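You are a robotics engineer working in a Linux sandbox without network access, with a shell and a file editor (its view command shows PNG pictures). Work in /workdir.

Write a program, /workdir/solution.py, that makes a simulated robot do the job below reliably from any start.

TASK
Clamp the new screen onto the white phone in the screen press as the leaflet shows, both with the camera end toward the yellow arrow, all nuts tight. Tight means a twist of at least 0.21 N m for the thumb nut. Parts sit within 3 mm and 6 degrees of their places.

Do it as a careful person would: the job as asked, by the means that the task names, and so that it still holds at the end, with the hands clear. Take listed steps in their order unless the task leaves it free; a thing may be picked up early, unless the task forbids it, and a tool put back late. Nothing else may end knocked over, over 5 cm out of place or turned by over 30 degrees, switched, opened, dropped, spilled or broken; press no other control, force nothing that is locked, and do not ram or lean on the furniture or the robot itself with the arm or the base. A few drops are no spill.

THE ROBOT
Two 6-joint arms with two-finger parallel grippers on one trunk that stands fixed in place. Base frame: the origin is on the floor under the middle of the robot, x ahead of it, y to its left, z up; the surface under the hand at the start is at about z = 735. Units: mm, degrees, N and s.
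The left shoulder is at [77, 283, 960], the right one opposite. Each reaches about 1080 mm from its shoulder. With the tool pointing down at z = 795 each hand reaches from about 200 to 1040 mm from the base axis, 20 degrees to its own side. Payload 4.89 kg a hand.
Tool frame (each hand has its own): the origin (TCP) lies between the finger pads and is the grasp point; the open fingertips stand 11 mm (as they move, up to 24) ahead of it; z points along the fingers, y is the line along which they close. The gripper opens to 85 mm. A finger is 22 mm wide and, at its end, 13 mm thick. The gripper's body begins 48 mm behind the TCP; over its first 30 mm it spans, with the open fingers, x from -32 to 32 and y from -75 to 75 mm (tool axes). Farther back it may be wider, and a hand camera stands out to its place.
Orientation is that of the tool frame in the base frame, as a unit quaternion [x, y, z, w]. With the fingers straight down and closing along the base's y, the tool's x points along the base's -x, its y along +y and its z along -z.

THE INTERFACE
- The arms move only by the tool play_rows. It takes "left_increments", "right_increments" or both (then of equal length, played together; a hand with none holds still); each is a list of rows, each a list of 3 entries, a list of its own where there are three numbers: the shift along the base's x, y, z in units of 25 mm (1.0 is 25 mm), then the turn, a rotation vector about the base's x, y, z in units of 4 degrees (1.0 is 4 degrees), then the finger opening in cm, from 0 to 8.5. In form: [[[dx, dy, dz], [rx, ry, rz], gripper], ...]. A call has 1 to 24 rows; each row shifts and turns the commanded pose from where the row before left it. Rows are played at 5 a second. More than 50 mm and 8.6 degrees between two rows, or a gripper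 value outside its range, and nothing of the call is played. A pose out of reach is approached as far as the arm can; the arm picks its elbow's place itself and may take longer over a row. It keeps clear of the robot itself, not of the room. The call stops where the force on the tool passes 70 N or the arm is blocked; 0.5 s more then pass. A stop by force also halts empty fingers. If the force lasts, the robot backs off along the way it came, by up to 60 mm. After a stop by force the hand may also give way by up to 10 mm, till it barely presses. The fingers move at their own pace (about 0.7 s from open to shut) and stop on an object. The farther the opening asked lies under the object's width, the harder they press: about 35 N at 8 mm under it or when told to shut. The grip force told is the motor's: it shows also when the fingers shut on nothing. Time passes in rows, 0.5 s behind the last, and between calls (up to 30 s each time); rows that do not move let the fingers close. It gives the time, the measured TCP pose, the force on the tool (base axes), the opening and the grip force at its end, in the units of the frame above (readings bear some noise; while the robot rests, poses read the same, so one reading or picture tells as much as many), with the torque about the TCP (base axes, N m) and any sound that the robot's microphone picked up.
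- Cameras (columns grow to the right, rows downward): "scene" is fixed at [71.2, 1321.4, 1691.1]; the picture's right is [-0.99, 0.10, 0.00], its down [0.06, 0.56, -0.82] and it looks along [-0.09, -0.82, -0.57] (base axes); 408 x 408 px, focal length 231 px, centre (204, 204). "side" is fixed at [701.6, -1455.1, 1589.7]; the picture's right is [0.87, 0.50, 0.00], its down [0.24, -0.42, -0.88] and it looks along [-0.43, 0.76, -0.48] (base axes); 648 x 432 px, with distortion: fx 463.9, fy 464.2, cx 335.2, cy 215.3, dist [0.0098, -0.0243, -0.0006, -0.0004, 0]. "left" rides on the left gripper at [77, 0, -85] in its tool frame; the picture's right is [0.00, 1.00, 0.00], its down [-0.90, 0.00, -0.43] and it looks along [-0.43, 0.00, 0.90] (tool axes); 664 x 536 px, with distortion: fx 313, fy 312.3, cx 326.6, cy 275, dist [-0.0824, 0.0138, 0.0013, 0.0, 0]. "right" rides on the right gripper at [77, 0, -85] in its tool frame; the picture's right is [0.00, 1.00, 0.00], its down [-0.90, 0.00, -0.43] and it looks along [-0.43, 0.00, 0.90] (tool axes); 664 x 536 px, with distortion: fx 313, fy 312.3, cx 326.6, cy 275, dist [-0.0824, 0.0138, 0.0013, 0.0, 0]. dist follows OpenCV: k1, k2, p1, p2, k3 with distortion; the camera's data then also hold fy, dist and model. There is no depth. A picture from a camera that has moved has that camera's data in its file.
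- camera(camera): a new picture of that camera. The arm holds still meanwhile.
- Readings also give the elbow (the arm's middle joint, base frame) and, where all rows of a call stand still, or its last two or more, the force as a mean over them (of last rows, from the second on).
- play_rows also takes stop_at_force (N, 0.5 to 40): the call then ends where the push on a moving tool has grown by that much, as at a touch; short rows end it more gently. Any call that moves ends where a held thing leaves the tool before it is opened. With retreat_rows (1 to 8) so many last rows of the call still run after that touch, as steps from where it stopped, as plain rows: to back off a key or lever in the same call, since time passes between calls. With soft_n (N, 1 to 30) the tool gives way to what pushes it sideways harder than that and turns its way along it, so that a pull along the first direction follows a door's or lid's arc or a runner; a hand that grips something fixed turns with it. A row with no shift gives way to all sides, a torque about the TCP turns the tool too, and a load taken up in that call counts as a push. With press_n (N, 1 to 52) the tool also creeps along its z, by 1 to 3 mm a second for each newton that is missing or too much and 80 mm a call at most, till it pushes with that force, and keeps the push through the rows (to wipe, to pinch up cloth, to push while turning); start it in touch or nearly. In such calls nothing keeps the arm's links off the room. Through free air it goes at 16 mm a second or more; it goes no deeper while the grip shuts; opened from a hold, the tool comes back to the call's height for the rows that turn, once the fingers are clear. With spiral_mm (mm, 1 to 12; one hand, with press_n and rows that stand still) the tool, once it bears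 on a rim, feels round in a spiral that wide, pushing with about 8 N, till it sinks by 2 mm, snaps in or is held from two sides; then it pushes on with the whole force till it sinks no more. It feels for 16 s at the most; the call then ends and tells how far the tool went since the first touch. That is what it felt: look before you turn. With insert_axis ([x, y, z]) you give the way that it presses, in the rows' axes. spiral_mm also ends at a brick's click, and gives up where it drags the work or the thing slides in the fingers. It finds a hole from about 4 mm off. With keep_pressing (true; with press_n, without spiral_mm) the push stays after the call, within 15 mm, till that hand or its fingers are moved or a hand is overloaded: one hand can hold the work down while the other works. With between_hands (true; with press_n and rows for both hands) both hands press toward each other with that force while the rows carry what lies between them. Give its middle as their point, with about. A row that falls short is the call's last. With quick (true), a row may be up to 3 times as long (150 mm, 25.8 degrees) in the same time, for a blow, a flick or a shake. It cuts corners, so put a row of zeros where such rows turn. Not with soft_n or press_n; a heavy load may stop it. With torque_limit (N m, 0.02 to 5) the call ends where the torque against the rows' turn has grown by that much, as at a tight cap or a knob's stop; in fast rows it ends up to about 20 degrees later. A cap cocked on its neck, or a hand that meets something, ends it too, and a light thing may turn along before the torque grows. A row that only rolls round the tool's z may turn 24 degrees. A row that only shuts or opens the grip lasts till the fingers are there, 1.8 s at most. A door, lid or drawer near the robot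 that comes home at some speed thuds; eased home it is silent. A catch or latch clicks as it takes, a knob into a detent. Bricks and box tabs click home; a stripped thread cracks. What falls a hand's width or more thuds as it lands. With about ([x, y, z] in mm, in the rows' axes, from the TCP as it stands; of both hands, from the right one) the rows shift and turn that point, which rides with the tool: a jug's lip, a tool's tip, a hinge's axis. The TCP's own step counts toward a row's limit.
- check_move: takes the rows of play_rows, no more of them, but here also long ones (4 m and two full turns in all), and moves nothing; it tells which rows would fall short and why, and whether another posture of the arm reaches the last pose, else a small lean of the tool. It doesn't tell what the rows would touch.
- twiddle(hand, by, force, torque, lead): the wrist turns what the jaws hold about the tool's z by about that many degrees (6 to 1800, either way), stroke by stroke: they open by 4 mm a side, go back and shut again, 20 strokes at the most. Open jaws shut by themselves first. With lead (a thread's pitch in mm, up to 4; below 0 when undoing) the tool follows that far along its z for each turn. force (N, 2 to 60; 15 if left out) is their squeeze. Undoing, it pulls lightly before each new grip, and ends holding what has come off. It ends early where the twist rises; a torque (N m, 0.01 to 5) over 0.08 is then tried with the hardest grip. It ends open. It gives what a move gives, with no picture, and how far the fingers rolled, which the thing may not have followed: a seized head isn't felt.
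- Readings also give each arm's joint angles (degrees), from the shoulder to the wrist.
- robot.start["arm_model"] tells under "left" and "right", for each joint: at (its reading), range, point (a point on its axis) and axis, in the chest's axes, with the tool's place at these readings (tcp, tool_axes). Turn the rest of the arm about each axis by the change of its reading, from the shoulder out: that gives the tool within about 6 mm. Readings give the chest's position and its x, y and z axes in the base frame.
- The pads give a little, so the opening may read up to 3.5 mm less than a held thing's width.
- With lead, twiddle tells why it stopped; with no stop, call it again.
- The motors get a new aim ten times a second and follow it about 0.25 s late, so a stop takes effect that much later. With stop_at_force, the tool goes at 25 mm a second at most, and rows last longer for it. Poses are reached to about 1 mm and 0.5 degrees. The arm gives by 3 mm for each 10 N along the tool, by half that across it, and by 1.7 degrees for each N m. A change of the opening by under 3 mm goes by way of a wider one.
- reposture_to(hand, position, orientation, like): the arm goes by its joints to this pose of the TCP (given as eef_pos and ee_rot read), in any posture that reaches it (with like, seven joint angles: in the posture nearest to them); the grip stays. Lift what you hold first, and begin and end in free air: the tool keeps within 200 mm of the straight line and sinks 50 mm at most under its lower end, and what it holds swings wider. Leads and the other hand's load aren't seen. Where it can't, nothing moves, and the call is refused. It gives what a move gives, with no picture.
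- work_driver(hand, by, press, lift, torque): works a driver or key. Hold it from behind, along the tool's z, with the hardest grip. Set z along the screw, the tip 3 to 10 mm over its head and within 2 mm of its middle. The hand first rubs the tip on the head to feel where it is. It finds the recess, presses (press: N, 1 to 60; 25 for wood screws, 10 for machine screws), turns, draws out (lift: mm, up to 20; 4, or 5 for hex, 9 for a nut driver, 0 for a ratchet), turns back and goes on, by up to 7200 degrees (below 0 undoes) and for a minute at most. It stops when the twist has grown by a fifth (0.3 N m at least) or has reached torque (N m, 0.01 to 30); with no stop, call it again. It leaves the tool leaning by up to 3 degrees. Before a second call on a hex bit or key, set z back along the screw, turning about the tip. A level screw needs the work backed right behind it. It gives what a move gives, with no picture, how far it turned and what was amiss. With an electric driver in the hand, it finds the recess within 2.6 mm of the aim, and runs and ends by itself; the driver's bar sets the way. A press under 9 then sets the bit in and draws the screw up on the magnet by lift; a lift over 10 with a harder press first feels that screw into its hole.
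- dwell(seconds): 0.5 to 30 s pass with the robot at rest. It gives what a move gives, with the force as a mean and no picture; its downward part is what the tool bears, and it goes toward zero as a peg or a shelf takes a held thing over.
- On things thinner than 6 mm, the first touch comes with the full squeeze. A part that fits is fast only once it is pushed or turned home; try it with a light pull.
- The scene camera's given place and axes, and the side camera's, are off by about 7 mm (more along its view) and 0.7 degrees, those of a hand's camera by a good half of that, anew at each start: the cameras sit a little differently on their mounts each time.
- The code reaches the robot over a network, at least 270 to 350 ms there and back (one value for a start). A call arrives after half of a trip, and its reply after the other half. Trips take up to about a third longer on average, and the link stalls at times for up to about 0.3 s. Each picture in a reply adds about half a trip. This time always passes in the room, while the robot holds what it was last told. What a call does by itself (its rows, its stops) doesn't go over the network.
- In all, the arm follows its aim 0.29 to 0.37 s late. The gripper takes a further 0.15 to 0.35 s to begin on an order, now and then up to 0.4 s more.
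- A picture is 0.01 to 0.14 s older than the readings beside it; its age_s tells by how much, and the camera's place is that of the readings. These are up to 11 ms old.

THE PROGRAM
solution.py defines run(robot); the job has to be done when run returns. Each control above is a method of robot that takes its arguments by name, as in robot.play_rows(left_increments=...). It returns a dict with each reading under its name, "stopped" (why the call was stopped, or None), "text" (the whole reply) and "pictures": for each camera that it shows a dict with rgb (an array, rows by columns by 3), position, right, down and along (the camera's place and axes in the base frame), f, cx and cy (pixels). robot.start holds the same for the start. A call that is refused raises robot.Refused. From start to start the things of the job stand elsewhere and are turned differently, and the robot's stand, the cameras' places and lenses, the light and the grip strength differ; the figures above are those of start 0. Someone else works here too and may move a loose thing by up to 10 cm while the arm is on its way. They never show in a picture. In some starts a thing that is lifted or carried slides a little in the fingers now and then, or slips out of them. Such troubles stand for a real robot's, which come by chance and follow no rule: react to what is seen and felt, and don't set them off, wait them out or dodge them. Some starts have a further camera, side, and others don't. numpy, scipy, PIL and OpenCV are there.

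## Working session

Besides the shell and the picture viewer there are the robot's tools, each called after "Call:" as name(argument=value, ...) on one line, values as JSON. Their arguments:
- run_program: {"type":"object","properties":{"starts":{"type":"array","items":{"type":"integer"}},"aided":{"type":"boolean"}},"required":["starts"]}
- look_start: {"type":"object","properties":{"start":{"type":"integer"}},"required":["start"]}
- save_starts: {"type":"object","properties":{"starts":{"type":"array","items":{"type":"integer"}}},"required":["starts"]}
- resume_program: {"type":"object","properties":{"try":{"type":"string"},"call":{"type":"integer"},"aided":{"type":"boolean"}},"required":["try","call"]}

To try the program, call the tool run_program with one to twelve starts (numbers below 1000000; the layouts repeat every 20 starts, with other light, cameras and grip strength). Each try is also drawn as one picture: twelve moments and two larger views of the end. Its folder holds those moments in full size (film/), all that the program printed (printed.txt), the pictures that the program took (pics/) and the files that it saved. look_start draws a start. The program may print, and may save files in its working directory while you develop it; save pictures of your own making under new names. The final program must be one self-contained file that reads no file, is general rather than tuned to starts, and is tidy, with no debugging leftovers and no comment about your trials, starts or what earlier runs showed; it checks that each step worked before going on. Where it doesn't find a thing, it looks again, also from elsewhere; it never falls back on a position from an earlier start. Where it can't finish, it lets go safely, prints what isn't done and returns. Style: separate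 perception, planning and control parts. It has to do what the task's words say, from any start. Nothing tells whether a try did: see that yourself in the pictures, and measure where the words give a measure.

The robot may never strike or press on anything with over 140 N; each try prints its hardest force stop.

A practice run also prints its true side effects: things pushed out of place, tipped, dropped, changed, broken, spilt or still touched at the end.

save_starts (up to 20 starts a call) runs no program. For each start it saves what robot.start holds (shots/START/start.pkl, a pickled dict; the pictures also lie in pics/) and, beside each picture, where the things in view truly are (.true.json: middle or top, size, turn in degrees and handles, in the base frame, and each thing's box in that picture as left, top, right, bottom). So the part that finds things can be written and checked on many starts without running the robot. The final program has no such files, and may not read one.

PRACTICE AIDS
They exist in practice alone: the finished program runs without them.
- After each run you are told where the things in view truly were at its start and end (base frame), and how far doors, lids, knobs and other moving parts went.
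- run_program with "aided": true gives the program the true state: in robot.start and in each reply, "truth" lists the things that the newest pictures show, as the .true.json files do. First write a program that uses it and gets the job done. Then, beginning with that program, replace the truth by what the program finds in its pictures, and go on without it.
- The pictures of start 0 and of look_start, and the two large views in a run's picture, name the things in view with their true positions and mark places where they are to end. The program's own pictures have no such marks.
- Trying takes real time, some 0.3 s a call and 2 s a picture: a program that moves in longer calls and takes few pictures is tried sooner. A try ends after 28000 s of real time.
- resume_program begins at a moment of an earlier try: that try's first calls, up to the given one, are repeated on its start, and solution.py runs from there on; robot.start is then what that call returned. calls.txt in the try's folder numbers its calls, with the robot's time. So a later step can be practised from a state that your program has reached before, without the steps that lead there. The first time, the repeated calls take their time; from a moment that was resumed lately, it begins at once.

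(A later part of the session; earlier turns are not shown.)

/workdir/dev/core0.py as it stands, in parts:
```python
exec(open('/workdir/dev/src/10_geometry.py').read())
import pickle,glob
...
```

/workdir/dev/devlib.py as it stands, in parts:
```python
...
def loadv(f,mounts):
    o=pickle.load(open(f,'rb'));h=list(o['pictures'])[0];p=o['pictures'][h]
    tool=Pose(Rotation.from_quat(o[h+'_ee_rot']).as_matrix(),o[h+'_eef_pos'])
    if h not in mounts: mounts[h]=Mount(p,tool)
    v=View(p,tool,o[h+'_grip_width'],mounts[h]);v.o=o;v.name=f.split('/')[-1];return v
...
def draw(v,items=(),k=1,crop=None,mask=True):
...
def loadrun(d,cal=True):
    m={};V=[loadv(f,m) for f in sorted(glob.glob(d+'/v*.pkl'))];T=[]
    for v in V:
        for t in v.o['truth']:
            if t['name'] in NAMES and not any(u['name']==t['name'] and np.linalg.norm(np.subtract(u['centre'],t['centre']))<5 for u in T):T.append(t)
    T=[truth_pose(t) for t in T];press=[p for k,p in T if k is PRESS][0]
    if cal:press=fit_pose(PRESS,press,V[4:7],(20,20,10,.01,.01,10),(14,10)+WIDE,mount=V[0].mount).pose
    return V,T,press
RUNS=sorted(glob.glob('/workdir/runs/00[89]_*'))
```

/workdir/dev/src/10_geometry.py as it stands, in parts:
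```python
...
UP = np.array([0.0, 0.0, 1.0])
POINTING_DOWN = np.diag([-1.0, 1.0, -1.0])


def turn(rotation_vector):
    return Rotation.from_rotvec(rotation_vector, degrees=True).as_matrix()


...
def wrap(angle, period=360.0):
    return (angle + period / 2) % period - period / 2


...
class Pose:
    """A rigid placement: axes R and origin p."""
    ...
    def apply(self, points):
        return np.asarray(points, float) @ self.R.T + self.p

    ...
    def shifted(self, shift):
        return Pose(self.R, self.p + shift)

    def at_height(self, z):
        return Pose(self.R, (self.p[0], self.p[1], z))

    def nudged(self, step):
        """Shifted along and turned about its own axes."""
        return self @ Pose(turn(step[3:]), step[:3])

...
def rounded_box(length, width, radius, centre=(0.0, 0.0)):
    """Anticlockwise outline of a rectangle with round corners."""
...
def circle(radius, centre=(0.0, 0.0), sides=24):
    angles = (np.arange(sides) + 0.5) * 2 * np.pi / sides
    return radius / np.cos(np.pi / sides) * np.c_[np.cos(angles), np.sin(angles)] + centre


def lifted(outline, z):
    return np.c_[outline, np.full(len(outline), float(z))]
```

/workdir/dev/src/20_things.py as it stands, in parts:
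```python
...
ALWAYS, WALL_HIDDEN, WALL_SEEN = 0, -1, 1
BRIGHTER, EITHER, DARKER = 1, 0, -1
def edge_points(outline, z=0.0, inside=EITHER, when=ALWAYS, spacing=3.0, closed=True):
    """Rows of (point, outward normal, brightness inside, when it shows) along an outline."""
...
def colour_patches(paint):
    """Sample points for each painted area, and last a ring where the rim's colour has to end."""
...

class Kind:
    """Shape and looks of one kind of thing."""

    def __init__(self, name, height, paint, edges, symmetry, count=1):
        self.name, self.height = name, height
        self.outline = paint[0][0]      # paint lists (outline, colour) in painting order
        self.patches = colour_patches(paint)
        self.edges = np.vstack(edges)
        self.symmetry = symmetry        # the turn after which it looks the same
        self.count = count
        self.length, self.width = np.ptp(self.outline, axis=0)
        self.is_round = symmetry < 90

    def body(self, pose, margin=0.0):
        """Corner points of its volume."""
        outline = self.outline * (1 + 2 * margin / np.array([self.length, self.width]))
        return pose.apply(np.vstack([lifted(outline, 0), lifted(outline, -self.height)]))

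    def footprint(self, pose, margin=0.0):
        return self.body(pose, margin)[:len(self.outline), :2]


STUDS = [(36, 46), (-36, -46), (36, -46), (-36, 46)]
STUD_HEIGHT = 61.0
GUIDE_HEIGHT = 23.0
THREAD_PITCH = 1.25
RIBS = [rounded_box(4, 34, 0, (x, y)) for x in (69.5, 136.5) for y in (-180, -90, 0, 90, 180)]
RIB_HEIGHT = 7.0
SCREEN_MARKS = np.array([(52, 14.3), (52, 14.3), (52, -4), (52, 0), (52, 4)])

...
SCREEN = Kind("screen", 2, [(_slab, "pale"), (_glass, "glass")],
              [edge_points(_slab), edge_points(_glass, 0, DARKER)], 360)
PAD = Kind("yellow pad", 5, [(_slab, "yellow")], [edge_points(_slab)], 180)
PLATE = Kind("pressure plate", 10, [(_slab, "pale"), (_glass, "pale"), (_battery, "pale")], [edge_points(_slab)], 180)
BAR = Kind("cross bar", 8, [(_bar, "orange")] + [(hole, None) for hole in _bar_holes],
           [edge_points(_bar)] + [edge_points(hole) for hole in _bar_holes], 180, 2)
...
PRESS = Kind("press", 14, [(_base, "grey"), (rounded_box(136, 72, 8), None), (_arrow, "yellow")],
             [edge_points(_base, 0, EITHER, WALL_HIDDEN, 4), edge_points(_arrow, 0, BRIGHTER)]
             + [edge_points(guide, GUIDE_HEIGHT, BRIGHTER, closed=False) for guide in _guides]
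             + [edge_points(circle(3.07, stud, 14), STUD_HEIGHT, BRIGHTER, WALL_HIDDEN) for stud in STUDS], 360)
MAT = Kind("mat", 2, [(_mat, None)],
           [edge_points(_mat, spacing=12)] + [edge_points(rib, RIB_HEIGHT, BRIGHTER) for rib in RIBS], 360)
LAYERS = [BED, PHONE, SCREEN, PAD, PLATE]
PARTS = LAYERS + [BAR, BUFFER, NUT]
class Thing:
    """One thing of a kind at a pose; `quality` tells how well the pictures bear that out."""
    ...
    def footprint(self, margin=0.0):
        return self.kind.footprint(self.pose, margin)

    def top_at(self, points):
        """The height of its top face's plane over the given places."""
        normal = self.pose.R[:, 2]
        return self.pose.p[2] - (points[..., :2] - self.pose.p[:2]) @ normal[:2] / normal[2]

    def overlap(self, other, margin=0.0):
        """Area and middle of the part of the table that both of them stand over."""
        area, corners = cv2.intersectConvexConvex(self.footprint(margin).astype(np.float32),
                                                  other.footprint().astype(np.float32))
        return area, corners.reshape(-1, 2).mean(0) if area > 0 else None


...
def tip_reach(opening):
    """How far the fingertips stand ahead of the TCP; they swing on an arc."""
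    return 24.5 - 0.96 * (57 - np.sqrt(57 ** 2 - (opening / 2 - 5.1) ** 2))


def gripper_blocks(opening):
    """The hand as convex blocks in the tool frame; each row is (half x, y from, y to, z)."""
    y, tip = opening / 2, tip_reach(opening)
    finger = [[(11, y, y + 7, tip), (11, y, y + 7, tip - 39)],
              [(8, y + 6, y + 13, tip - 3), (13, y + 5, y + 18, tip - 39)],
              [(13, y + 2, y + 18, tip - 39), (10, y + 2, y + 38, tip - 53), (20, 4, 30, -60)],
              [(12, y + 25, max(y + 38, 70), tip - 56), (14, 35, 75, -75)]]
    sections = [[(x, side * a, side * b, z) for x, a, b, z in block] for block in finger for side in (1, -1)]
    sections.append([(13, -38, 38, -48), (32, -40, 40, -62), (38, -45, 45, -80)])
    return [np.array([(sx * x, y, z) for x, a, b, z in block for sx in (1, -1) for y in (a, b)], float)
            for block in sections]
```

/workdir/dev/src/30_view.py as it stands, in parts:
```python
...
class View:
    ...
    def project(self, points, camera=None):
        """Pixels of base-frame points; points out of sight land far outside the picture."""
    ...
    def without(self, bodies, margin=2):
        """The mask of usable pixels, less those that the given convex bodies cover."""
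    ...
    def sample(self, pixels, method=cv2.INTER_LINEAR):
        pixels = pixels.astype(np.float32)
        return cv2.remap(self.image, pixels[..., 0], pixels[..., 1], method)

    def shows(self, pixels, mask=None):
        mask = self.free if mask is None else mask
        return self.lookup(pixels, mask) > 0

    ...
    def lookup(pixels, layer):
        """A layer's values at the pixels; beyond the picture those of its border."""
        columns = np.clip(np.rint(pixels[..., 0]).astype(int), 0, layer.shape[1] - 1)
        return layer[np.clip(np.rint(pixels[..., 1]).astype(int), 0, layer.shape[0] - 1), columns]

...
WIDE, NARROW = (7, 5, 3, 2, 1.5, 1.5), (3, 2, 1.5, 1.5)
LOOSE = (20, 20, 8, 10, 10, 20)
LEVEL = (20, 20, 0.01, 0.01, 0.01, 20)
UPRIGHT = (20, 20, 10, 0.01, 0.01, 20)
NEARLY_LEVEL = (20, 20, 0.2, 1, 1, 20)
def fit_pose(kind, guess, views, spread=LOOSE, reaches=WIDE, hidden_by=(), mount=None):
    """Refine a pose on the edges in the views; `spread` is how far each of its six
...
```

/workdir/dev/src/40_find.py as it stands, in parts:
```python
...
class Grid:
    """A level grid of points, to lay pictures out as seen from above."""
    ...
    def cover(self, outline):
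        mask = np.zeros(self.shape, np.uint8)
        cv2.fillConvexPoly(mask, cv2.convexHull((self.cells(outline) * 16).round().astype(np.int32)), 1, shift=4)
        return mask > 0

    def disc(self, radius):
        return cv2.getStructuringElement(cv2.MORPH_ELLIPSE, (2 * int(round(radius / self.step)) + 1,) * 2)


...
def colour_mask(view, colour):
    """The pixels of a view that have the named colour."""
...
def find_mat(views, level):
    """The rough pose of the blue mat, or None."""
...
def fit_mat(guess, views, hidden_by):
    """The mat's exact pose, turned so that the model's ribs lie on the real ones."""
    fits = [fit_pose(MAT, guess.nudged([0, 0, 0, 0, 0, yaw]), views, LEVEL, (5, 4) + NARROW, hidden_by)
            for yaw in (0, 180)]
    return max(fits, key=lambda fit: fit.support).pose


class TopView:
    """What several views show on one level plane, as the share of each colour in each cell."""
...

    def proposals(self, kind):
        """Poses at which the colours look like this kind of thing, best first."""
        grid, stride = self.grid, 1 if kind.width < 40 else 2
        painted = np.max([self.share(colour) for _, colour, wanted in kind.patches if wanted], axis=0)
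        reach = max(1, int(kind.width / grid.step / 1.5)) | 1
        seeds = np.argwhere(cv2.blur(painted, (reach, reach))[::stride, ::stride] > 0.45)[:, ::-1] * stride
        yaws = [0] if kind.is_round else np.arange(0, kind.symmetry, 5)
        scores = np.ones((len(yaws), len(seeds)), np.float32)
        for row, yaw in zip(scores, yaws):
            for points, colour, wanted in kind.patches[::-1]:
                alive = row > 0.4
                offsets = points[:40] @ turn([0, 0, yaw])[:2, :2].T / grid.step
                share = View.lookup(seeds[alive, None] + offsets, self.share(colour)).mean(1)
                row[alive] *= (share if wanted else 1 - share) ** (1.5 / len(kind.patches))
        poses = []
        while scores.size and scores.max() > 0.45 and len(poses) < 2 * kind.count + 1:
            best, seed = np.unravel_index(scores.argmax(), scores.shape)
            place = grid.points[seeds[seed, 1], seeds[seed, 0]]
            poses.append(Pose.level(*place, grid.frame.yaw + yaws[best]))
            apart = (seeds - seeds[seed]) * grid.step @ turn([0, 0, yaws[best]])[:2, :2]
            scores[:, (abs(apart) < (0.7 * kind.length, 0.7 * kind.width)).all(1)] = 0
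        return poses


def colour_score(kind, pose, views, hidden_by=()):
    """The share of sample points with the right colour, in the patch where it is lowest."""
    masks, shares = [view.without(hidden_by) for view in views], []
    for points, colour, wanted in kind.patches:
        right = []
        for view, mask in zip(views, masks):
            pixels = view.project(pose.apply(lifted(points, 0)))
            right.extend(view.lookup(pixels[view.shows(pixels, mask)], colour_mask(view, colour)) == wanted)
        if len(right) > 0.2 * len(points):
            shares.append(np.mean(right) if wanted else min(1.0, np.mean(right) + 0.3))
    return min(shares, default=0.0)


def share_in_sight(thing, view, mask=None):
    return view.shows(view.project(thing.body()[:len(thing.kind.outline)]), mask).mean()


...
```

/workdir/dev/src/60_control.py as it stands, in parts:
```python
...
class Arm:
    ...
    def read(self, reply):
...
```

```bash
cd /workdir/dev; python3 - <<'E'
s=open('src/20_things.py').read()
a=s.index('class Kind:');b=s.index('STUDS = ')
s=s[:a]+'''class Shape:
    """An upright prism under its top face."""

    def __init__(self, outline, height):
        self.outline, self.height = outline, height
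        self.length, self.width = np.ptp(outline, axis=0)

    def body(self, pose, margin=0.0):
        """Corner points of its volume, those of the top face first."""
        outline = self.outline * (1 + 2 * margin / np.array([self.length, self.width]))
        return pose.apply(np.vstack([lifted(outline, 0), lifted(outline, -self.height)]))


class Kind(Shape):
    """Shape and looks of one kind of thing; `paint` lists (outline, colour) from the bottom up."""

    def __init__(self, name, height, paint, edges, symmetry, count=1):
        super().__init__(paint[0][0], height)
        self.name, self.count = name, count
        self.patches = colour_patches(paint)
        self.edges = np.vstack(edges)
        self.symmetry = symmetry        # the turn after which it looks the same
        self.is_round = symmetry < 90


'''+s[b:]
s=s.replace('''STUDS = [(36, 46), (-36, -46), (36, -46), (-36, 46)]
STUD_HEIGHT = 61.0
GUIDE_HEIGHT = 23.0
THREAD_PITCH = 1.25
RIBS = [rounded_box(4, 34, 0, (x, y)) for x in (69.5, 136.5) for y in (-180, -90, 0, 90, 180)]
RIB_HEIGHT = 7.0
''','''STUD, STUDS = Shape(circle(4, sides=8), 61.0), [(36, 46), (-36, -46), (36, -46), (-36, 46)]
GUIDE, GUIDES = Shape(rounded_box(14, 15, 0), 23.0), [(x, y) for x in (59.6, -59.6) for y in (26.1, -26.1)]
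RIB, RIBS = Shape(rounded_box(4, 34, 0), 7.0), [(x, y) for x in (69.5, 136.5) for y in (-180, -90, 0, 90, 180)]
THREAD_PITCH = 1.25
''')
s=s.replace('GUIDE_HEIGHT','GUIDE.height').replace('STUD_HEIGHT','STUD.height')
s=s.replace("[edge_points(rib, RIB_HEIGHT, BRIGHTER) for rib in RIBS]","[edge_points(RIB.outline + rib, RIB.height, BRIGHTER) for rib in RIBS]")
s=s.replace('''PLATE = Kind("pressure plate", 10, [(_slab, "pale"), (_glass, "pale"), (_battery, "pale")], [edge_points(_slab)], 180)''',
'''PLATE = Kind("pressure plate", 10, [(_slab, "pale"), (_glass, "pale"), (_battery, "pale")],
             [edge_points(_slab), edge_points(_slab, -10, EITHER, WALL_SEEN, 6)], 180)''')
s=s.replace('''        return self.kind.footprint(self.pose, margin)
''','''        return self.body(margin)[:len(self.kind.outline), :2]
''')
s=s.replace("[edge_points(_mat, spacing=12)] + ","[edge_points(_mat, spacing=12)]\n           + ")
s=s.replace("(12, y + 25, max(y + 38, 70), tip - 56), (14, 35, 75, -75)]]","(13, y + 22, max(y + 41, 70), tip - 54), (15, 35, 78, -75)]]")
a=s.index('def gripper_blocks')
s=s[:a]+'''def hand_sections(opening):
    """The hand as convex blocks in the tool frame, each a list of (half x, y from, y to, z)."""
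    y, tip = opening / 2, tip_reach(opening)
    finger = [[(11, y, y + 7, tip), (11, y, y + 7, tip - 39)],
              [(8, y + 6, y + 13, tip - 3), (13, y + 5, y + 18, tip - 39)],
              [(13, y + 2, y + 18, tip - 39), (10, y + 2, y + 38, tip - 53), (20, 4, 30, -60)],
              [(13, y + 22, max(y + 41, 70), tip - 54), (15, 35, 78, -75)]]
    blocks = [[(x, side * a, side * b, z) for x, a, b, z in block] for block in finger for side in (1, -1)]
    return blocks + [[(13, -38, 38, -48), (32, -40, 40, -62), (38, -45, 45, -80)]]


def hand_blocks(opening):
    """Corner points of each block of the hand."""
    return [np.array([(sx * x, y, z) for x, a, b, z in block for sx in (1, -1) for y in (a, b)], float)
            for block in hand_sections(opening)]


def hand_points(opening):
    """Points that fill the hand and its camera, to test them against the surroundings."""
    def span(a, b, step):
        return np.linspace(a, b, int(abs(b - a) / step) + 2)

    points = list(itertools.product(span(55, 105, 12), span(-25, 25, 12), [-75]))
    for block in hand_sections(opening):
        for lower, upper in zip(np.array(block), np.array(block[1:])):
            for share in np.linspace(0, 1, 4):
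                x, a, b, z = lower + share * (upper - lower)
                points += itertools.product(span(-x, x, 7), span(a, b, 7), [z])
    return np.array(points)
'''
open('src/20_things.py','w').write(s)
s=open('src/30_view.py').read()
s=s.replace('gripper_blocks','hand_blocks')
open('src/30_view.py','w').write(s)

s=open('src/40_find.py').read()
a=s.index('    def proposals');b=s.index('def colour_score')
s=s[:a]+'''    def proposals(self, kind):
        """Poses at which the colours look like this kind of thing, best first."""
        grid, stride, border = self.grid, 1 if kind.width < 40 else 2, int(kind.length / 2)
        painted = np.max([self.share(colour) for _, colour, wanted in kind.patches if wanted], axis=0)
        reach = max(1, int(kind.width / grid.step / 1.5)) | 1
        seeds = np.argwhere(cv2.blur(painted, (reach, reach))[::stride, ::stride] > 0.45)[:, ::-1] * stride
        strides = np.array([1, grid.shape[1] + 2 * border])
        places = (seeds + border) @ strides
        yaws = [0] if kind.is_round else np.arange(0, kind.symmetry, 5)
        scores = np.ones((len(yaws), len(seeds)), np.float32)
        for points, colour, wanted in kind.patches[::-1]:
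            layer = np.pad(self.share(colour), border, constant_values=0.3).ravel()
            for row, yaw in zip(scores, yaws):
                alive = row > 0.45
                offsets = np.rint(points[:32] @ turn([0, 0, yaw])[:2, :2].T / grid.step).astype(int) @ strides
                share = layer[offsets[:, None] + places[alive]].mean(0).clip(0, 1)
                row[alive] *= (share if wanted else 1 - share) ** (1.5 / len(kind.patches))
        poses = []
        while scores.size and scores.max() > 0.45 and len(poses) < kind.count + 3:
            best, seed = np.unravel_index(scores.argmax(), scores.shape)
            place = grid.points[seeds[seed, 1], seeds[seed, 0]]
            poses.append(Pose.level(*place, grid.frame.yaw + yaws[best]))
            apart = (seeds - seeds[seed]) * grid.step @ turn([0, 0, yaws[best]])[:2, :2]
            scores[:, (abs(apart) < (0.7 * kind.length, 0.7 * kind.width)).all(1)] = 0
        return poses


'''+s[b:]
a=s.index('def share_in_sight')
s=s[:a]+'''def share_in_sight(thing, view):
    return view.shows(view.project(thing.pose.apply(thing.kind.edges[:, :3]))).mean()


def screen_faces_forward(pose, views):
    """Whether the screen's lens and slot are at the pose's +x end rather than at the other."""
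    def darkness(end):
        contrast = []
        for view in views:
            marks, frame = (view.project(end.apply(lifted(SCREEN_MARKS + (dx, 0), 0))) for dx in (0, 5.5))
            if view.shows(marks).all() and view.shows(frame).all():
                dark, light = (view.sample(pixels[None])[0].mean() for pixels in (marks, frame))
                contrast.append(1 - dark / max(light, 1))
        return np.mean(contrast) if contrast else 0.15

    return darkness(pose) >= darkness(pose.nudged(HALF_TURN))


def confirm(kind, guess, views, spread, reaches=WIDE, hidden_by=()):
    """The thing fitted from a guess, with a quality from its edges and its colours."""
    views = [view for view in views if share_in_sight(Thing(kind, guess), view) > 0.25]
    if not views:
        return Thing(kind, guess, 0.0)
    fit = fit_pose(kind, guess, views, spread, reaches, hidden_by)
    pose = fit.pose
    if kind is SCREEN and not screen_faces_forward(pose, views):
        pose = pose.nudged(HALF_TURN)
    return Thing(kind, pose, fit.support * min(1.0, colour_score(kind, pose, views, hidden_by) / 0.7))


def confirm_loose(kind, guess, views):
    """As `confirm`, for a part that may lie aslant on something."""
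    stereo = sum(share_in_sight(Thing(kind, guess), view) > 0.5 for view in views) > 1
    spread = LOOSE if stereo or kind in LAYERS else NEARLY_LEVEL
    best = confirm(kind, guess, views, spread)
    if kind in LAYERS and 0.15 < best.quality < 0.88:
        level = Pose.level(*best.pose.p, best.pose.yaw)
        for roll, pitch in (12, 0), (-12, 0), (0, 9), (0, -9):
            other = confirm(kind, level.nudged([0, 0, 2, roll, pitch, 0]), views, spread)
            if other.quality > best.quality + 0.03:
                best = other
    return best
'''
s=s.replace("fit_pose(MAT, guess.nudged([0, 0, 0, 0, 0, yaw]), views, LEVEL, (5, 4) + NARROW, hidden_by)\n            for yaw in (0, 180)]","fit_pose(MAT, pose, views, LEVEL, (5, 4) + NARROW, hidden_by)\n            for pose in (guess, guess.nudged(HALF_TURN))]")
open('src/40_find.py','w').write(s)
s=open('src/10_geometry.py').read()
s=s.replace("POINTING_DOWN = np.diag([-1.0, 1.0, -1.0])","POINTING_DOWN = np.diag([-1.0, 1.0, -1.0])\nHALF_TURN = (0, 0, 0, 0, 0, 180)")
s=s.replace('''    def nudged(self, step):''','''    def raised(self, height):
        return self.shifted(height * UP)

    def nudged(self, step):''')
open('src/10_geometry.py','w').write(s)
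E
cat > src/45_bench.py <<'E'


class Bench:
    """What is known of the mat, the press, the parts in the press and the loose parts."""

    SEARCH_MARGIN = 80.0
    MIN_QUALITY = 0.55

    def __init__(self, mat):
        self.lay_mat(mat)
        self.press = None
        self.loose = []
        self.mounted = []       # posed in the press's frame

    def lay_mat(self, mat):
        self.mat, self.level = mat, mat.p[2]
        self.grid = Grid(mat.raised(5), (MAT.length + 300, MAT.width + 300), 1.5)
        self.unexplained = np.zeros(self.grid.shape, bool)

    def ribs(self):
        return [Thing(RIB, self.mat.nudged([x, y, RIB.height, 0, 0, 0])) for x, y in RIBS]

    def press_parts(self):
        return [Thing(PRESS, self.press)] + [Thing(shape, self.press.nudged([x, y, shape.height, 0, 0, 0]))
                                             for shape, places in ((STUD, STUDS), (GUIDE, GUIDES))
                                             for x, y in places]

    def stack(self):
        return [Thing(part.kind, self.press @ part.pose) for part in self.mounted]

    def of_kind(self, kind):
        return [thing for thing in self.loose if thing.kind is kind]

    def top_view(self, views, height):
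        size = np.array([MAT.length, MAT.width]) + 2 * self.SEARCH_MARGIN
        return TopView(views, self.mat.raised(height), size)

    def measure_press(self, views, hidden_by=()):
        """Follow the press in new views; tells whether it stands where it was."""
        hidden_by = list(hidden_by) + [thing.body(0.5) for thing in self.stack()]
        seen = confirm(PRESS, self.press, views, LEVEL, WIDE, hidden_by)
        if seen.quality > 0.5:
            self.press = seen.pose
        return seen.quality > 0.5

    def find_press(self, views):
        """Search the views for the press; tells whether it is there."""
        hidden_by = [thing.body(0.5) for thing in self.stack()] if self.press else []
        if self.press and self.measure_press(views):
            return True
        found = [confirm(PRESS, guess, views, LEVEL if hidden_by else UPRIGHT, (12, 9) + WIDE)
                 for guess in self.top_view(views, PRESS.height).proposals(PRESS)]
        best = max(found, key=lambda thing: thing.quality, default=None)
        if best is None or best.quality < 0.35:
            return False
        self.press = best.pose
        return True

    def update(self, views, heights=()):
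        """Find the loose parts in the views; those out of sight stay as they are known.
        `heights` above the mat are searched as well, for a part that fell on the press."""
        in_sight = [thing for thing in self.loose if max(share_in_sight(thing, view) for view in views) > 0.7]
        found = [confirm_loose(thing.kind, thing.pose, views) for thing in in_sight]
        found = [thing for thing in found if thing.quality > self.MIN_QUALITY]
        unseen = [thing for thing in self.loose if thing not in in_sight]
        for height in (10.0, *heights):
            top_view = self.top_view(views, height)
            for kind in PARTS:
                sure = [thing for thing in found + self.stack() if thing.quality > 0.8]
                if sum(thing.kind is kind for thing in sure + unseen) >= kind.count and len(views) == 1:
                    continue
                if sum(thing.kind is kind for thing in sure) >= kind.count:
                    continue
                for guess in top_view.proposals(kind):
                    if kind.is_round and height == 10.0:
                        guess = guess.at_height(self.level + kind.height)
                    if not any(self.coincide(Thing(kind, guess), thing) for thing in sure + unseen):
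                        found.append(confirm_loose(kind, guess, views))
        self.loose = self.distinct(found, unseen)
        self.mark_unexplained(views)

    @staticmethod
    def coincide(one, other):
        """Whether two sightings can only be one and the same thing."""
        if one.kind is not other.kind and not (one.kind in LAYERS and other.kind in LAYERS):
            return False
        shared = one.overlap(other)[0] / (one.kind.length * one.kind.width)
        return shared > (0.4 if one.kind is other.kind else 0.8)

    def distinct(self, found, unseen):
        """The best sightings, with no thing twice and no more of a kind than there are."""
        kept = []
        found = sorted((thing for thing in found if thing.quality > self.MIN_QUALITY), key=lambda t: -t.quality)
        for thing in sorted(found + unseen, key=lambda t: t.quality < 0.75):
            rivals = kept + [part for part in self.stack() if part.kind is thing.kind or thing.quality < 0.75]
            if sum(other.kind is thing.kind for other in rivals) < thing.kind.count and thing.pose.tilt < 50:
                if not any(self.coincide(thing, other) for other in rivals):
                    kept.append(thing)
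        return kept

    def mark_unexplained(self, views):
        """Note where the mat is covered by something that is none of the known things."""
        known = [thing.body(1.5) for thing in self.loose + self.stack() + self.press_parts()]
        seen, blue = np.zeros((2, *self.grid.shape), bool)
        on_mat = self.grid.cover(MAT.body(self.mat, -6))
        for view in views:
            pixels = view.project(self.grid.points[on_mat])
            shown = view.shows(pixels, view.without(known))
            seen[on_mat] |= shown
            blue[on_mat] |= shown & view.lookup(pixels, colour_mask(view, "blue"))
        strange = np.where(seen, ~blue, self.unexplained).astype(np.uint8)
        for body in known:
            strange[self.grid.cover(body)] = 0
        self.unexplained = cv2.morphologyEx(strange, cv2.MORPH_OPEN, self.grid.disc(1.5)) > 0

    def covers(self, thing):
        """The loose parts that lie on this one."""
        overlaps = [(other, *thing.overlap(other)) for other in self.loose if other is not thing]
        return [other for other, area, middle in overlaps if area > 2 and other.top_at(middle) > thing.top_at(middle)]
E
cat > t10.py <<'E'
from devlib import *
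for d in RUNS[int(sys.argv[1]):int(sys.argv[2])]:
    V,T,press=loadrun(d,cal=False);t0=time.time()
    b=Bench(find_mat(V[:4],737));ok=b.find_press(V[:4])
    b.press=fit_pose(PRESS,b.press,V[4:7],(20,20,10,.01,.01,10),(14,10)+WIDE,mount=V[0].mount).pose
    b.lay_mat(find_mat(V[:4],b.press.p[2]-14));t1=time.time()
    b.update(V[:7]);t2=time.time();b.lay_mat(fit_mat(b.mat,V[:7],[t.body(1) for t in b.loose+b.press_parts()]));b.mark_unexplained(V[:7])
    def rep():
        out=[]
        for th in b.loose:
            kind=th.kind
            e=min([(np.linalg.norm((th.pose.p-q.p)[:2]),th.pose.p[2]-q.p[2],wrap(th.pose.yaw-q.yaw,kind.symmetry)) for k,q in T if k is kind],default=(999,0,0))
            if th.quality<.8 or e[0]>2 or abs(e[1])>2 or (abs(e[2])>2 and not kind.is_round):out.append(f'{kind.name} {th.quality:.2f}[{e[0]:.0f},{e[1]:.0f},{e[2]:.0f}|{th.pose.tilt:.0f}]')
        return out,'missing',[k.name for k in PARTS if len(b.of_kind(k))<k.count],'unexp',int(b.unexplained.sum()*2.25)
    print(d[-2:],ok,f'{wrap(b.press.yaw-press.yaw):.1f} mat {b.mat.yaw:.1f} t {t1-t0:.1f} {t2-t1:.1f}',*rep(),[(c.kind.name,t.kind.name) for t in b.loose for c in b.covers(t)])
    for v in V[7:]:
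        t=time.time();b.update([v]);print('     ',f'{time.time()-t:.1f}',*rep())
E
python3 t10.py 0 9 > a.txt & python3 t10.py 9 17 > b.txt; wait; cat a.txt b.txt
```

```text
40 True 0.2 mat -0.3 t 1.4 6.9 ['screen 0.75[0,-1,-0|0]'] missing ['buffer'] unexp 0 [('phone', 'screen'), ('yellow pad', 'screen')]
      0.9 ['pressure plate 0.97[1,-2,0|1]', 'screen 0.75[0,-1,-0|0]'] missing ['buffer'] unexp 0
      1.0 ['pressure plate 0.97[1,-2,0|1]', 'screen 0.73[0,-1,-0|0]'] missing ['buffer'] unexp 0
      0.4 ['pressure plate 0.97[1,-2,0|1]', 'cross bar 0.69[0,-1,-1|0]', 'screen 0.73[0,-1,-0|0]'] missing ['buffer'] unexp 36
41 True 0.3 mat 0.0 t 1.2 6.6 [] missing ['screen'] unexp 4464 []
      0.7 ['pressure plate 0.85[1,-2,1|12]'] missing ['screen'] unexp 4882
      0.6 ['pressure plate 0.97[3,-4,0|11]'] missing ['screen'] unexp 4871
      0.3 ['pressure plate 0.97[3,-4,0|11]'] missing ['screen'] unexp 4871
42 True -0.0 mat 0.2 t 1.3 6.2 ['thumb nut 1.00[5,-10,0|1]', 'thumb nut 0.99[5,-10,1|1]', 'thumb nut 0.99[5,-9,0|1]', 'buffer 0.94[5,-9,-6|0]', 'pressure plate 0.94[4,-10,-0|12]', 'red bed 0.86[4,-10,0|1]', 'phone 0.82[4,-9,-0|1]', 'cross bar 0.79[5,-10,0|0]', 'buffer 0.77[4,-10,-3|1]', 'buffer 0.76[4,-9,6|0]', 'thumb nut 0.76[4,-10,0|1]', 'buffer 0.73[4,-10,0|0]', 'yellow pad 0.70[4,-9,1|1]', 'screen 0.70[4,-10,0|0]'] missing ['cross bar'] unexp 425 [('yellow pad', 'screen')]
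      0.3 ['red bed 1.00[3,-11,0|1]', 'phone 1.00[4,-10,-0|0]', 'yellow pad 0.98[3,-9,1|1]', 'screen 0.90[4,-10,0|0]', 'thumb nut 1.00[5,-10,0|1]', 'thumb nut 0.99[5,-10,1|1]', 'thumb nut 0.99[5,-9,0|1]', 'buffer 0.94[5,-9,-6|0]', 'pressure plate 0.94[4,-10,-0|12]', 'cross bar 0.79[5,-10,0|0]', 'buffer 0.77[4,-10,-3|1]', 'buffer 0.76[4,-9,6|0]', 'thumb nut 0.76[4,-10,0|1]', 'buffer 0.73[4,-10,0|0]'] missing ['cross bar'] unexp 456
      0.3 ['phone 1.00[3,-9,-0|0]', 'red bed 0.99[3,-10,0|1]', 'buffer 0.98[3,-10,0|0]', 'screen 0.92[3,-9,0|0]', 'thumb nut 0.85[3,-10,1|1]', 'yellow pad 0.98[3,-9,1|1]', 'thumb nut 1.00[5,-10,0|1]', 'thumb nut 0.99[5,-10,1|1]', 'thumb nut 0.99[5,-9,0|1]', 'buffer 0.94[5,-9,-6|0]', 'pressure plate 0.94[4,-10,-0|12]', 'cross bar 0.79[5,-10,0|0]', 'buffer 0.77[4,-10,-3|1]', 'buffer 0.76[4,-9,6|0]'] missing ['cross bar'] unexp 533
      0.2 ['thumb nut 1.00[4,-10,1|1]', 'red bed 0.99[3,-11,0|1]', 'buffer 0.98[3,-9,6|1]', 'buffer 0.96[3,-10,0|0]', 'buffer 0.96[3,-10,-3|0]', 'cross bar 0.81[3,-10,0|0]', 'phone 1.00[3,-9,-0|0]', 'screen 0.92[3,-9,0|0]', 'thumb nut 0.85[3,-10,1|1]', 'yellow pad 0.98[3,-9,1|1]', 'thumb nut 1.00[5,-10,0|1]', 'thumb nut 0.99[5,-9,0|1]', 'buffer 0.94[5,-9,-6|0]', 'pressure plate 0.94[4,-10,-0|12]'] missing ['cross bar'] unexp 634
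43 True -0.2 mat -0.2 t 1.0 4.0 ['cross bar 0.73[9,0,-0|0]'] missing [] unexp 0 [('red bed', 'cross bar')]
      0.2 ['cross bar 0.73[9,0,-0|0]'] missing [] unexp 11
      0.2 ['cross bar 0.73[9,0,-0|0]'] missing [] unexp 0
      0.1 ['cross bar 0.73[9,0,-0|0]'] missing [] unexp 0
44 True -0.9 mat -0.3 t 1.0 3.1 [] missing ['cross bar'] unexp 362 [('cross bar', 'screen')]
      0.3 ['thumb nut 1.00[3,0,-1|9]'] missing ['cross bar'] unexp 846
      0.3 ['thumb nut 0.98[2,0,-1|9]'] missing ['cross bar'] unexp 819
      0.3 ['thumb nut 0.98[2,0,-1|9]'] missing ['cross bar'] unexp 618
45 True -0.1 mat 0.5 t 1.0 4.5 [] missing ['screen'] unexp 4110 []
      0.5 ['pressure plate 0.96[1,-2,-0|0]'] missing ['screen'] unexp 4446
      0.5 [] missing ['screen'] unexp 4441
      0.4 [] missing ['screen', 'thumb nut'] unexp 5654
46 True -0.2 mat -0.0 t 1.0 5.1 ['thumb nut 0.95[1,-2,0|2]', 'thumb nut 0.93[1,-2,0|2]'] missing ['cross bar'] unexp 2130 []
      0.2 ['thumb nut 0.95[1,-2,0|2]', 'thumb nut 0.93[1,-2,0|2]'] missing ['cross bar'] unexp 2250
      0.2 ['thumb nut 0.95[1,-2,0|2]', 'thumb nut 0.93[1,-2,0|2]'] missing ['cross bar'] unexp 2218
      0.2 ['thumb nut 0.95[1,-2,0|2]', 'thumb nut 0.93[1,-2,0|2]'] missing ['cross bar'] unexp 2358
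47 True 0.0 mat 0.1 t 1.0 4.9 [] missing ['screen'] unexp 4614 []
      0.5 ['pressure plate 0.98[0,-2,0|1]'] missing ['screen'] unexp 4981
      0.5 [] missing ['screen'] unexp 5064
      0.7 [] missing ['screen'] unexp 5064
48 True -0.6 mat 0.1 t 1.2 4.6 ['pressure plate 0.94[1,-2,1|8]', 'thumb nut 0.71[0,-1,-0|1]'] missing ['screen'] unexp 3980 []
      0.3 ['pressure plate 0.99[3,-4,1|7]', 'thumb nut 0.71[0,-1,-0|1]'] missing ['screen'] unexp 4461
      0.3 ['pressure plate 0.99[3,-4,1|7]', 'thumb nut 0.71[0,-1,-0|1]'] missing ['screen'] unexp 4461
      0.3 ['pressure plate 0.99[3,-4,1|7]'] missing ['screen'] unexp 4297
49 True -0.1 mat -0.1 t 1.2 7.6 ['screen 0.78[0,-1,-0|0]'] missing [] unexp 0 [('yellow pad', 'screen')]
      1.2 ['pressure plate 0.98[1,-3,0|1]', 'screen 0.78[0,-1,-0|0]'] missing [] unexp 110
      1.0 ['screen 0.79[0,-0,-0|0]', 'thumb nut 0.77[0,-1,1|6]', 'pressure plate 0.98[1,-3,0|1]'] missing [] unexp 0
      0.2 ['screen 0.79[0,-0,-0|0]', 'thumb nut 0.77[0,-1,1|6]', 'pressure plate 0.98[1,-3,0|1]'] missing [] unexp 0
50 True -0.4 mat -0.1 t 1.7 7.0 [] missing ['screen', 'cross bar'] unexp 5073 []
      0.5 [] missing ['screen', 'cross bar'] unexp 5715
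      0.3 ['cross bar 0.58[469,2,-5|0]'] missing ['screen', 'cross bar'] unexp 5676
      0.4 [] missing ['screen', 'cross bar'] unexp 5726
52 True -0.2 mat -0.2 t 1.0 5.8 [] missing ['cross bar', 'buffer'] unexp 1003 [('red bed', 'cross bar'), ('yellow pad', 'screen')]
      0.5 [] missing ['cross bar', 'buffer'] unexp 1003
      0.4 [] missing ['cross bar', 'buffer'] unexp 1068
      0.3 [] missing ['cross bar'] unexp 1197
54 True -0.4 mat -0.1 t 0.9 5.7 ['thumb nut 0.77[1,-1,-13|2]', 'buffer 0.75[0,-1,-2|2]', 'buffer 0.75[0,-1,0|1]', 'screen 0.72[1,-0,-0|1]', 'cross bar 0.63[8,-2,-0|1]'] missing ['cross bar'] unexp 1534 [('phone', 'screen')]
      1.0 ['thumb nut 0.80[1,-1,0|2]', 'buffer 0.75[0,-1,-2|2]', 'screen 0.61[0,0,-0|1]', 'buffer 0.75[0,-1,0|1]', 'cross bar 0.63[8,-2,-0|1]'] missing ['cross bar'] unexp 1534
      0.4 ['thumb nut 0.80[1,-1,0|2]', 'screen 0.61[0,0,-0|1]'] missing ['cross bar'] unexp 1507
      0.2 ['thumb nut 0.80[1,-1,0|2]', 'screen 0.61[0,0,-0|1]'] missing ['cross bar'] unexp 1615
56 True -0.9 mat -0.5 t 1.0 6.1 ['pressure plate 0.86[2,0,-1|8]', 'buffer 0.78[1,-2,3|1]', 'buffer 0.72[1,-1,5|1]', 'buffer 0.70[1,-1,5|1]', 'buffer 0.66[1,-1,5|2]', 'screen 0.61[2,-1,-0|0]'] missing [] unexp 0 [('phone', 'screen')]
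      0.6 ['screen 0.63[1,-1,-1|6]', 'buffer 0.66[1,-1,5|2]'] missing [] unexp 229
      0.7 ['phone 0.92[2,1,0|10]', 'buffer 0.66[1,-1,5|2]'] missing ['screen'] unexp 3919
      0.3 ['phone 0.92[2,1,0|10]'] missing ['screen'] unexp 3928
57 True 0.3 mat -0.0 t 0.9 4.9 ['screen 0.76[0,-1,-0|0]'] missing [] unexp 0 [('yellow pad', 'screen')]
      0.5 ['pressure plate 0.97[1,-2,0|1]', 'screen 0.79[0,-1,-0|0]'] missing [] unexp 189
      0.6 ['screen 0.70[1,-0,-0|0]'] missing [] unexp 0
      0.2 ['screen 0.70[1,-0,-0|0]'] missing ['thumb nut'] unexp 805
58 True 0.3 mat -0.1 t 0.9 5.1 ['thumb nut 0.77[1,-0,-3|0]', 'cross bar 0.70[0,-1,-0|2]'] missing [] unexp 0 [('phone', 'screen'), ('red bed', 'cross bar')]
      0.2 ['thumb nut 0.77[1,-0,-3|0]', 'cross bar 0.70[0,-1,-0|2]'] missing [] unexp 11
      0.2 ['thumb nut 0.77[1,-0,-3|0]', 'cross bar 0.70[0,-1,-0|2]'] missing [] unexp 0
      0.1 ['cross bar 0.70[0,-1,-0|2]'] missing [] unexp 0
59 True -0.3 mat -0.3 t 1.0 5.4 ['buffer 0.78[1,-1,1|0]'] missing ['screen', 'buffer'] unexp 3042 []
      0.6 ['pressure plate 0.97[2,-2,1|1]', 'buffer 0.78[1,-1,1|0]'] missing ['screen', 'buffer'] unexp 3244
      0.6 ['pressure plate 1.00[5,-5,-0|2]', 'buffer 0.78[1,-1,1|0]'] missing ['screen', 'buffer'] unexp 3773
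      0.4 ['buffer 0.78[1,-0,-0|0]', 'pressure plate 1.00[5,-5,-0|2]', 'buffer 0.75[1,1,-5|0]'] missing ['screen'] unexp 3773
```

```bash
cd /workdir/dev; cat > t11.py <<'E'
from devlib import *
d=RUNS[2]
for d in RUNS:
  out=[]
  for vs,re in ((slice(4,7),(14,10)+WIDE),(slice(0,7),(14,10)+WIDE),(slice(0,7),(14,10,10,7)+WIDE)):
    V,T,press=loadrun(d,cal=False);b=Bench(find_mat(V[:4],737));ok=b.find_press(V[:4]);g=b.press
    f=fit_pose(PRESS,b.press,V[vs],(20,20,10,.01,.01,10),re,mount=V[0].mount);out.append(f'{f.pose.p-press.p} {f.support:.2f}')
  print(d[-2:],g.p-press.p,*out,V[0].mount.values-V[0].mount.nominal)
E
python3 t11.py > a.txt &
cat > t12.py <<'E'
from devlib import *
L=[]
for r,fs in(('007_start23',(21,22,23,24)),('007_start33',(21,22,23,24))):
    for n in fs:
        m={};v=loadv(f'/workdir/runs/{r}/v{n:03d}.pkl',m);v.mount.values=v.o['mount']
        L.append(draw(v,k=2,crop=(190,10,460,330),mask=False))
cv2.imwrite('o.png',grid(L,4)[::1,::1])
E
python3 t12.py; wait; cat a.txt
```

```text
40 [-0.29  0.82  4.07] [-0.46  0.21 -0.55] 0.95 [-0.45  0.23 -0.3 ] 0.96 [-0.46  0.23 -0.32] 0.96 [ 0.28 -2.05  4.07 -0.12 -0.12 -0.05]
41 [-4.05  3.82 -2.83] [-0.54  0.14 -0.39] 0.95 [-0.54  0.13 -0.31] 0.96 [-0.54  0.13 -0.32] 0.96 [-3.23  1.51 -1.87 -0.5  -0.18  0.34]
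42 [-6.98 -2.44  2.92] [-2.33 -2.8  -9.01] 0.70 [ -6.13  -0.56 -13.77] 0.77 [-2.33 -3.28 -9.7 ] 0.84 [-1.37 -1.86 12.34 -0.6   0.    0.24]
43 [-1.77 -5.09  8.3 ] [ 0.65 -0.23 -0.14] 0.95 [ 0.66 -0.26 -0.15] 0.96 [ 0.66 -0.26 -0.15] 0.96 [0.65 0.7  9.56 0.14 0.65 0.01]
44 [-3.54 -0.75 -2.68] [-0.15 -0.08  0.08] 0.96 [-0.12 -0.08  0.04] 0.97 [-0.12 -0.08  0.03] 0.97 [-1.81  3.68 -1.62 -0.05  0.37  0.05]
45 [ 1.66 -1.65 -7.04] [-0.11  0.35 -0.77] 0.95 [-0.11  0.37 -0.77] 0.96 [-0.11  0.37 -0.76] 0.96 [ 1.42 -0.01 -6.49  0.01  0.02  0.23]
46 [-4.7  -1.19 -3.71] [-0.58 -0.11 -1.41] 0.95 [-0.57 -0.11 -1.11] 0.95 [-0.57 -0.11 -1.12] 0.95 [ 1.96  1.84 -2.03 -0.51 -0.15  0.04]
47 [ 4.79  2.02 -7.67] [-0.09  0.26 -0.64] 0.95 [-0.09  0.26 -0.54] 0.96 [-0.09  0.26 -0.53] 0.96 [-0.89 -1.94 -7.76  0.08 -0.25  0.46]
48 [ 0.4  -1.17  1.53] [ 0.04 -0.05 -0.07] 0.95 [0.04 0.   0.01] 0.95 [0.04 0.   0.01] 0.95 [ 3.33 -0.    1.89  0.19 -0.25 -0.27]
49 [-2.4   3.38 -5.29] [-0.11  0.1  -0.63] 0.95 [-0.12  0.06 -0.59] 0.95 [-0.12  0.06 -0.59] 0.95 [-3.72  2.76 -4.03 -0.1  -0.03  0.29]
50 [ 2.98 -1.26  2.6 ] [ 0.09 -0.04 -0.08] 0.96 [ 0.08 -0.05 -0.06] 0.96 [ 0.09 -0.05 -0.06] 0.96 [ 1.07 -5.14  1.27 -0.31  0.09 -0.18]
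52 [ 2.35  1.78 -5.45] [-0.48  0.28 -0.38] 0.95 [-0.48  0.29 -0.28] 0.97 [-0.47  0.29 -0.27] 0.97 [-2.23 -4.2  -6.63 -0.51  0.17 -0.17]
54 [ 2.37  0.68 -6.06] [ 0.18  0.05 -0.57] 0.95 [ 0.18  0.04 -0.59] 0.96 [ 0.17  0.04 -0.59] 0.96 [ 0.45 -1.57 -6.05 -0.18 -0.18 -0.02]
56 [-1.66 -4.01  3.28] [-0.23 -0.3  -0.42] 0.95 [-0.23 -0.34 -0.23] 0.95 [-0.23 -0.34 -0.23] 0.96 [ 3.18 -2.68  3.4  -0.34  0.22 -0.59]
57 [-0.46  4.39  3.01] [-0.09  0.16 -0.23] 0.94 [-0.08  0.13 -0.31] 0.95 [-0.08  0.13 -0.31] 0.95 [-0.93  0.91  3.69  0.27 -0.44 -0.23]
58 [-0.54 -3.21  3.85] [-0.21 -0.28 -0.37] 0.95 [-0.22 -0.23 -0.5 ] 0.96 [-0.22 -0.23 -0.5 ] 0.96 [ 1.63 -1.2   4.31 -0.07  0.21  0.05]
59 [-2.76  1.34  6.79] [-0.26  0.42 -0.19] 0.94 [-0.24  0.4  -0.2 ] 0.94 [-0.25  0.41 -0.22] 0.94 [-1.62 -1.54  7.04 -0.36  0.2  -0.27]
```

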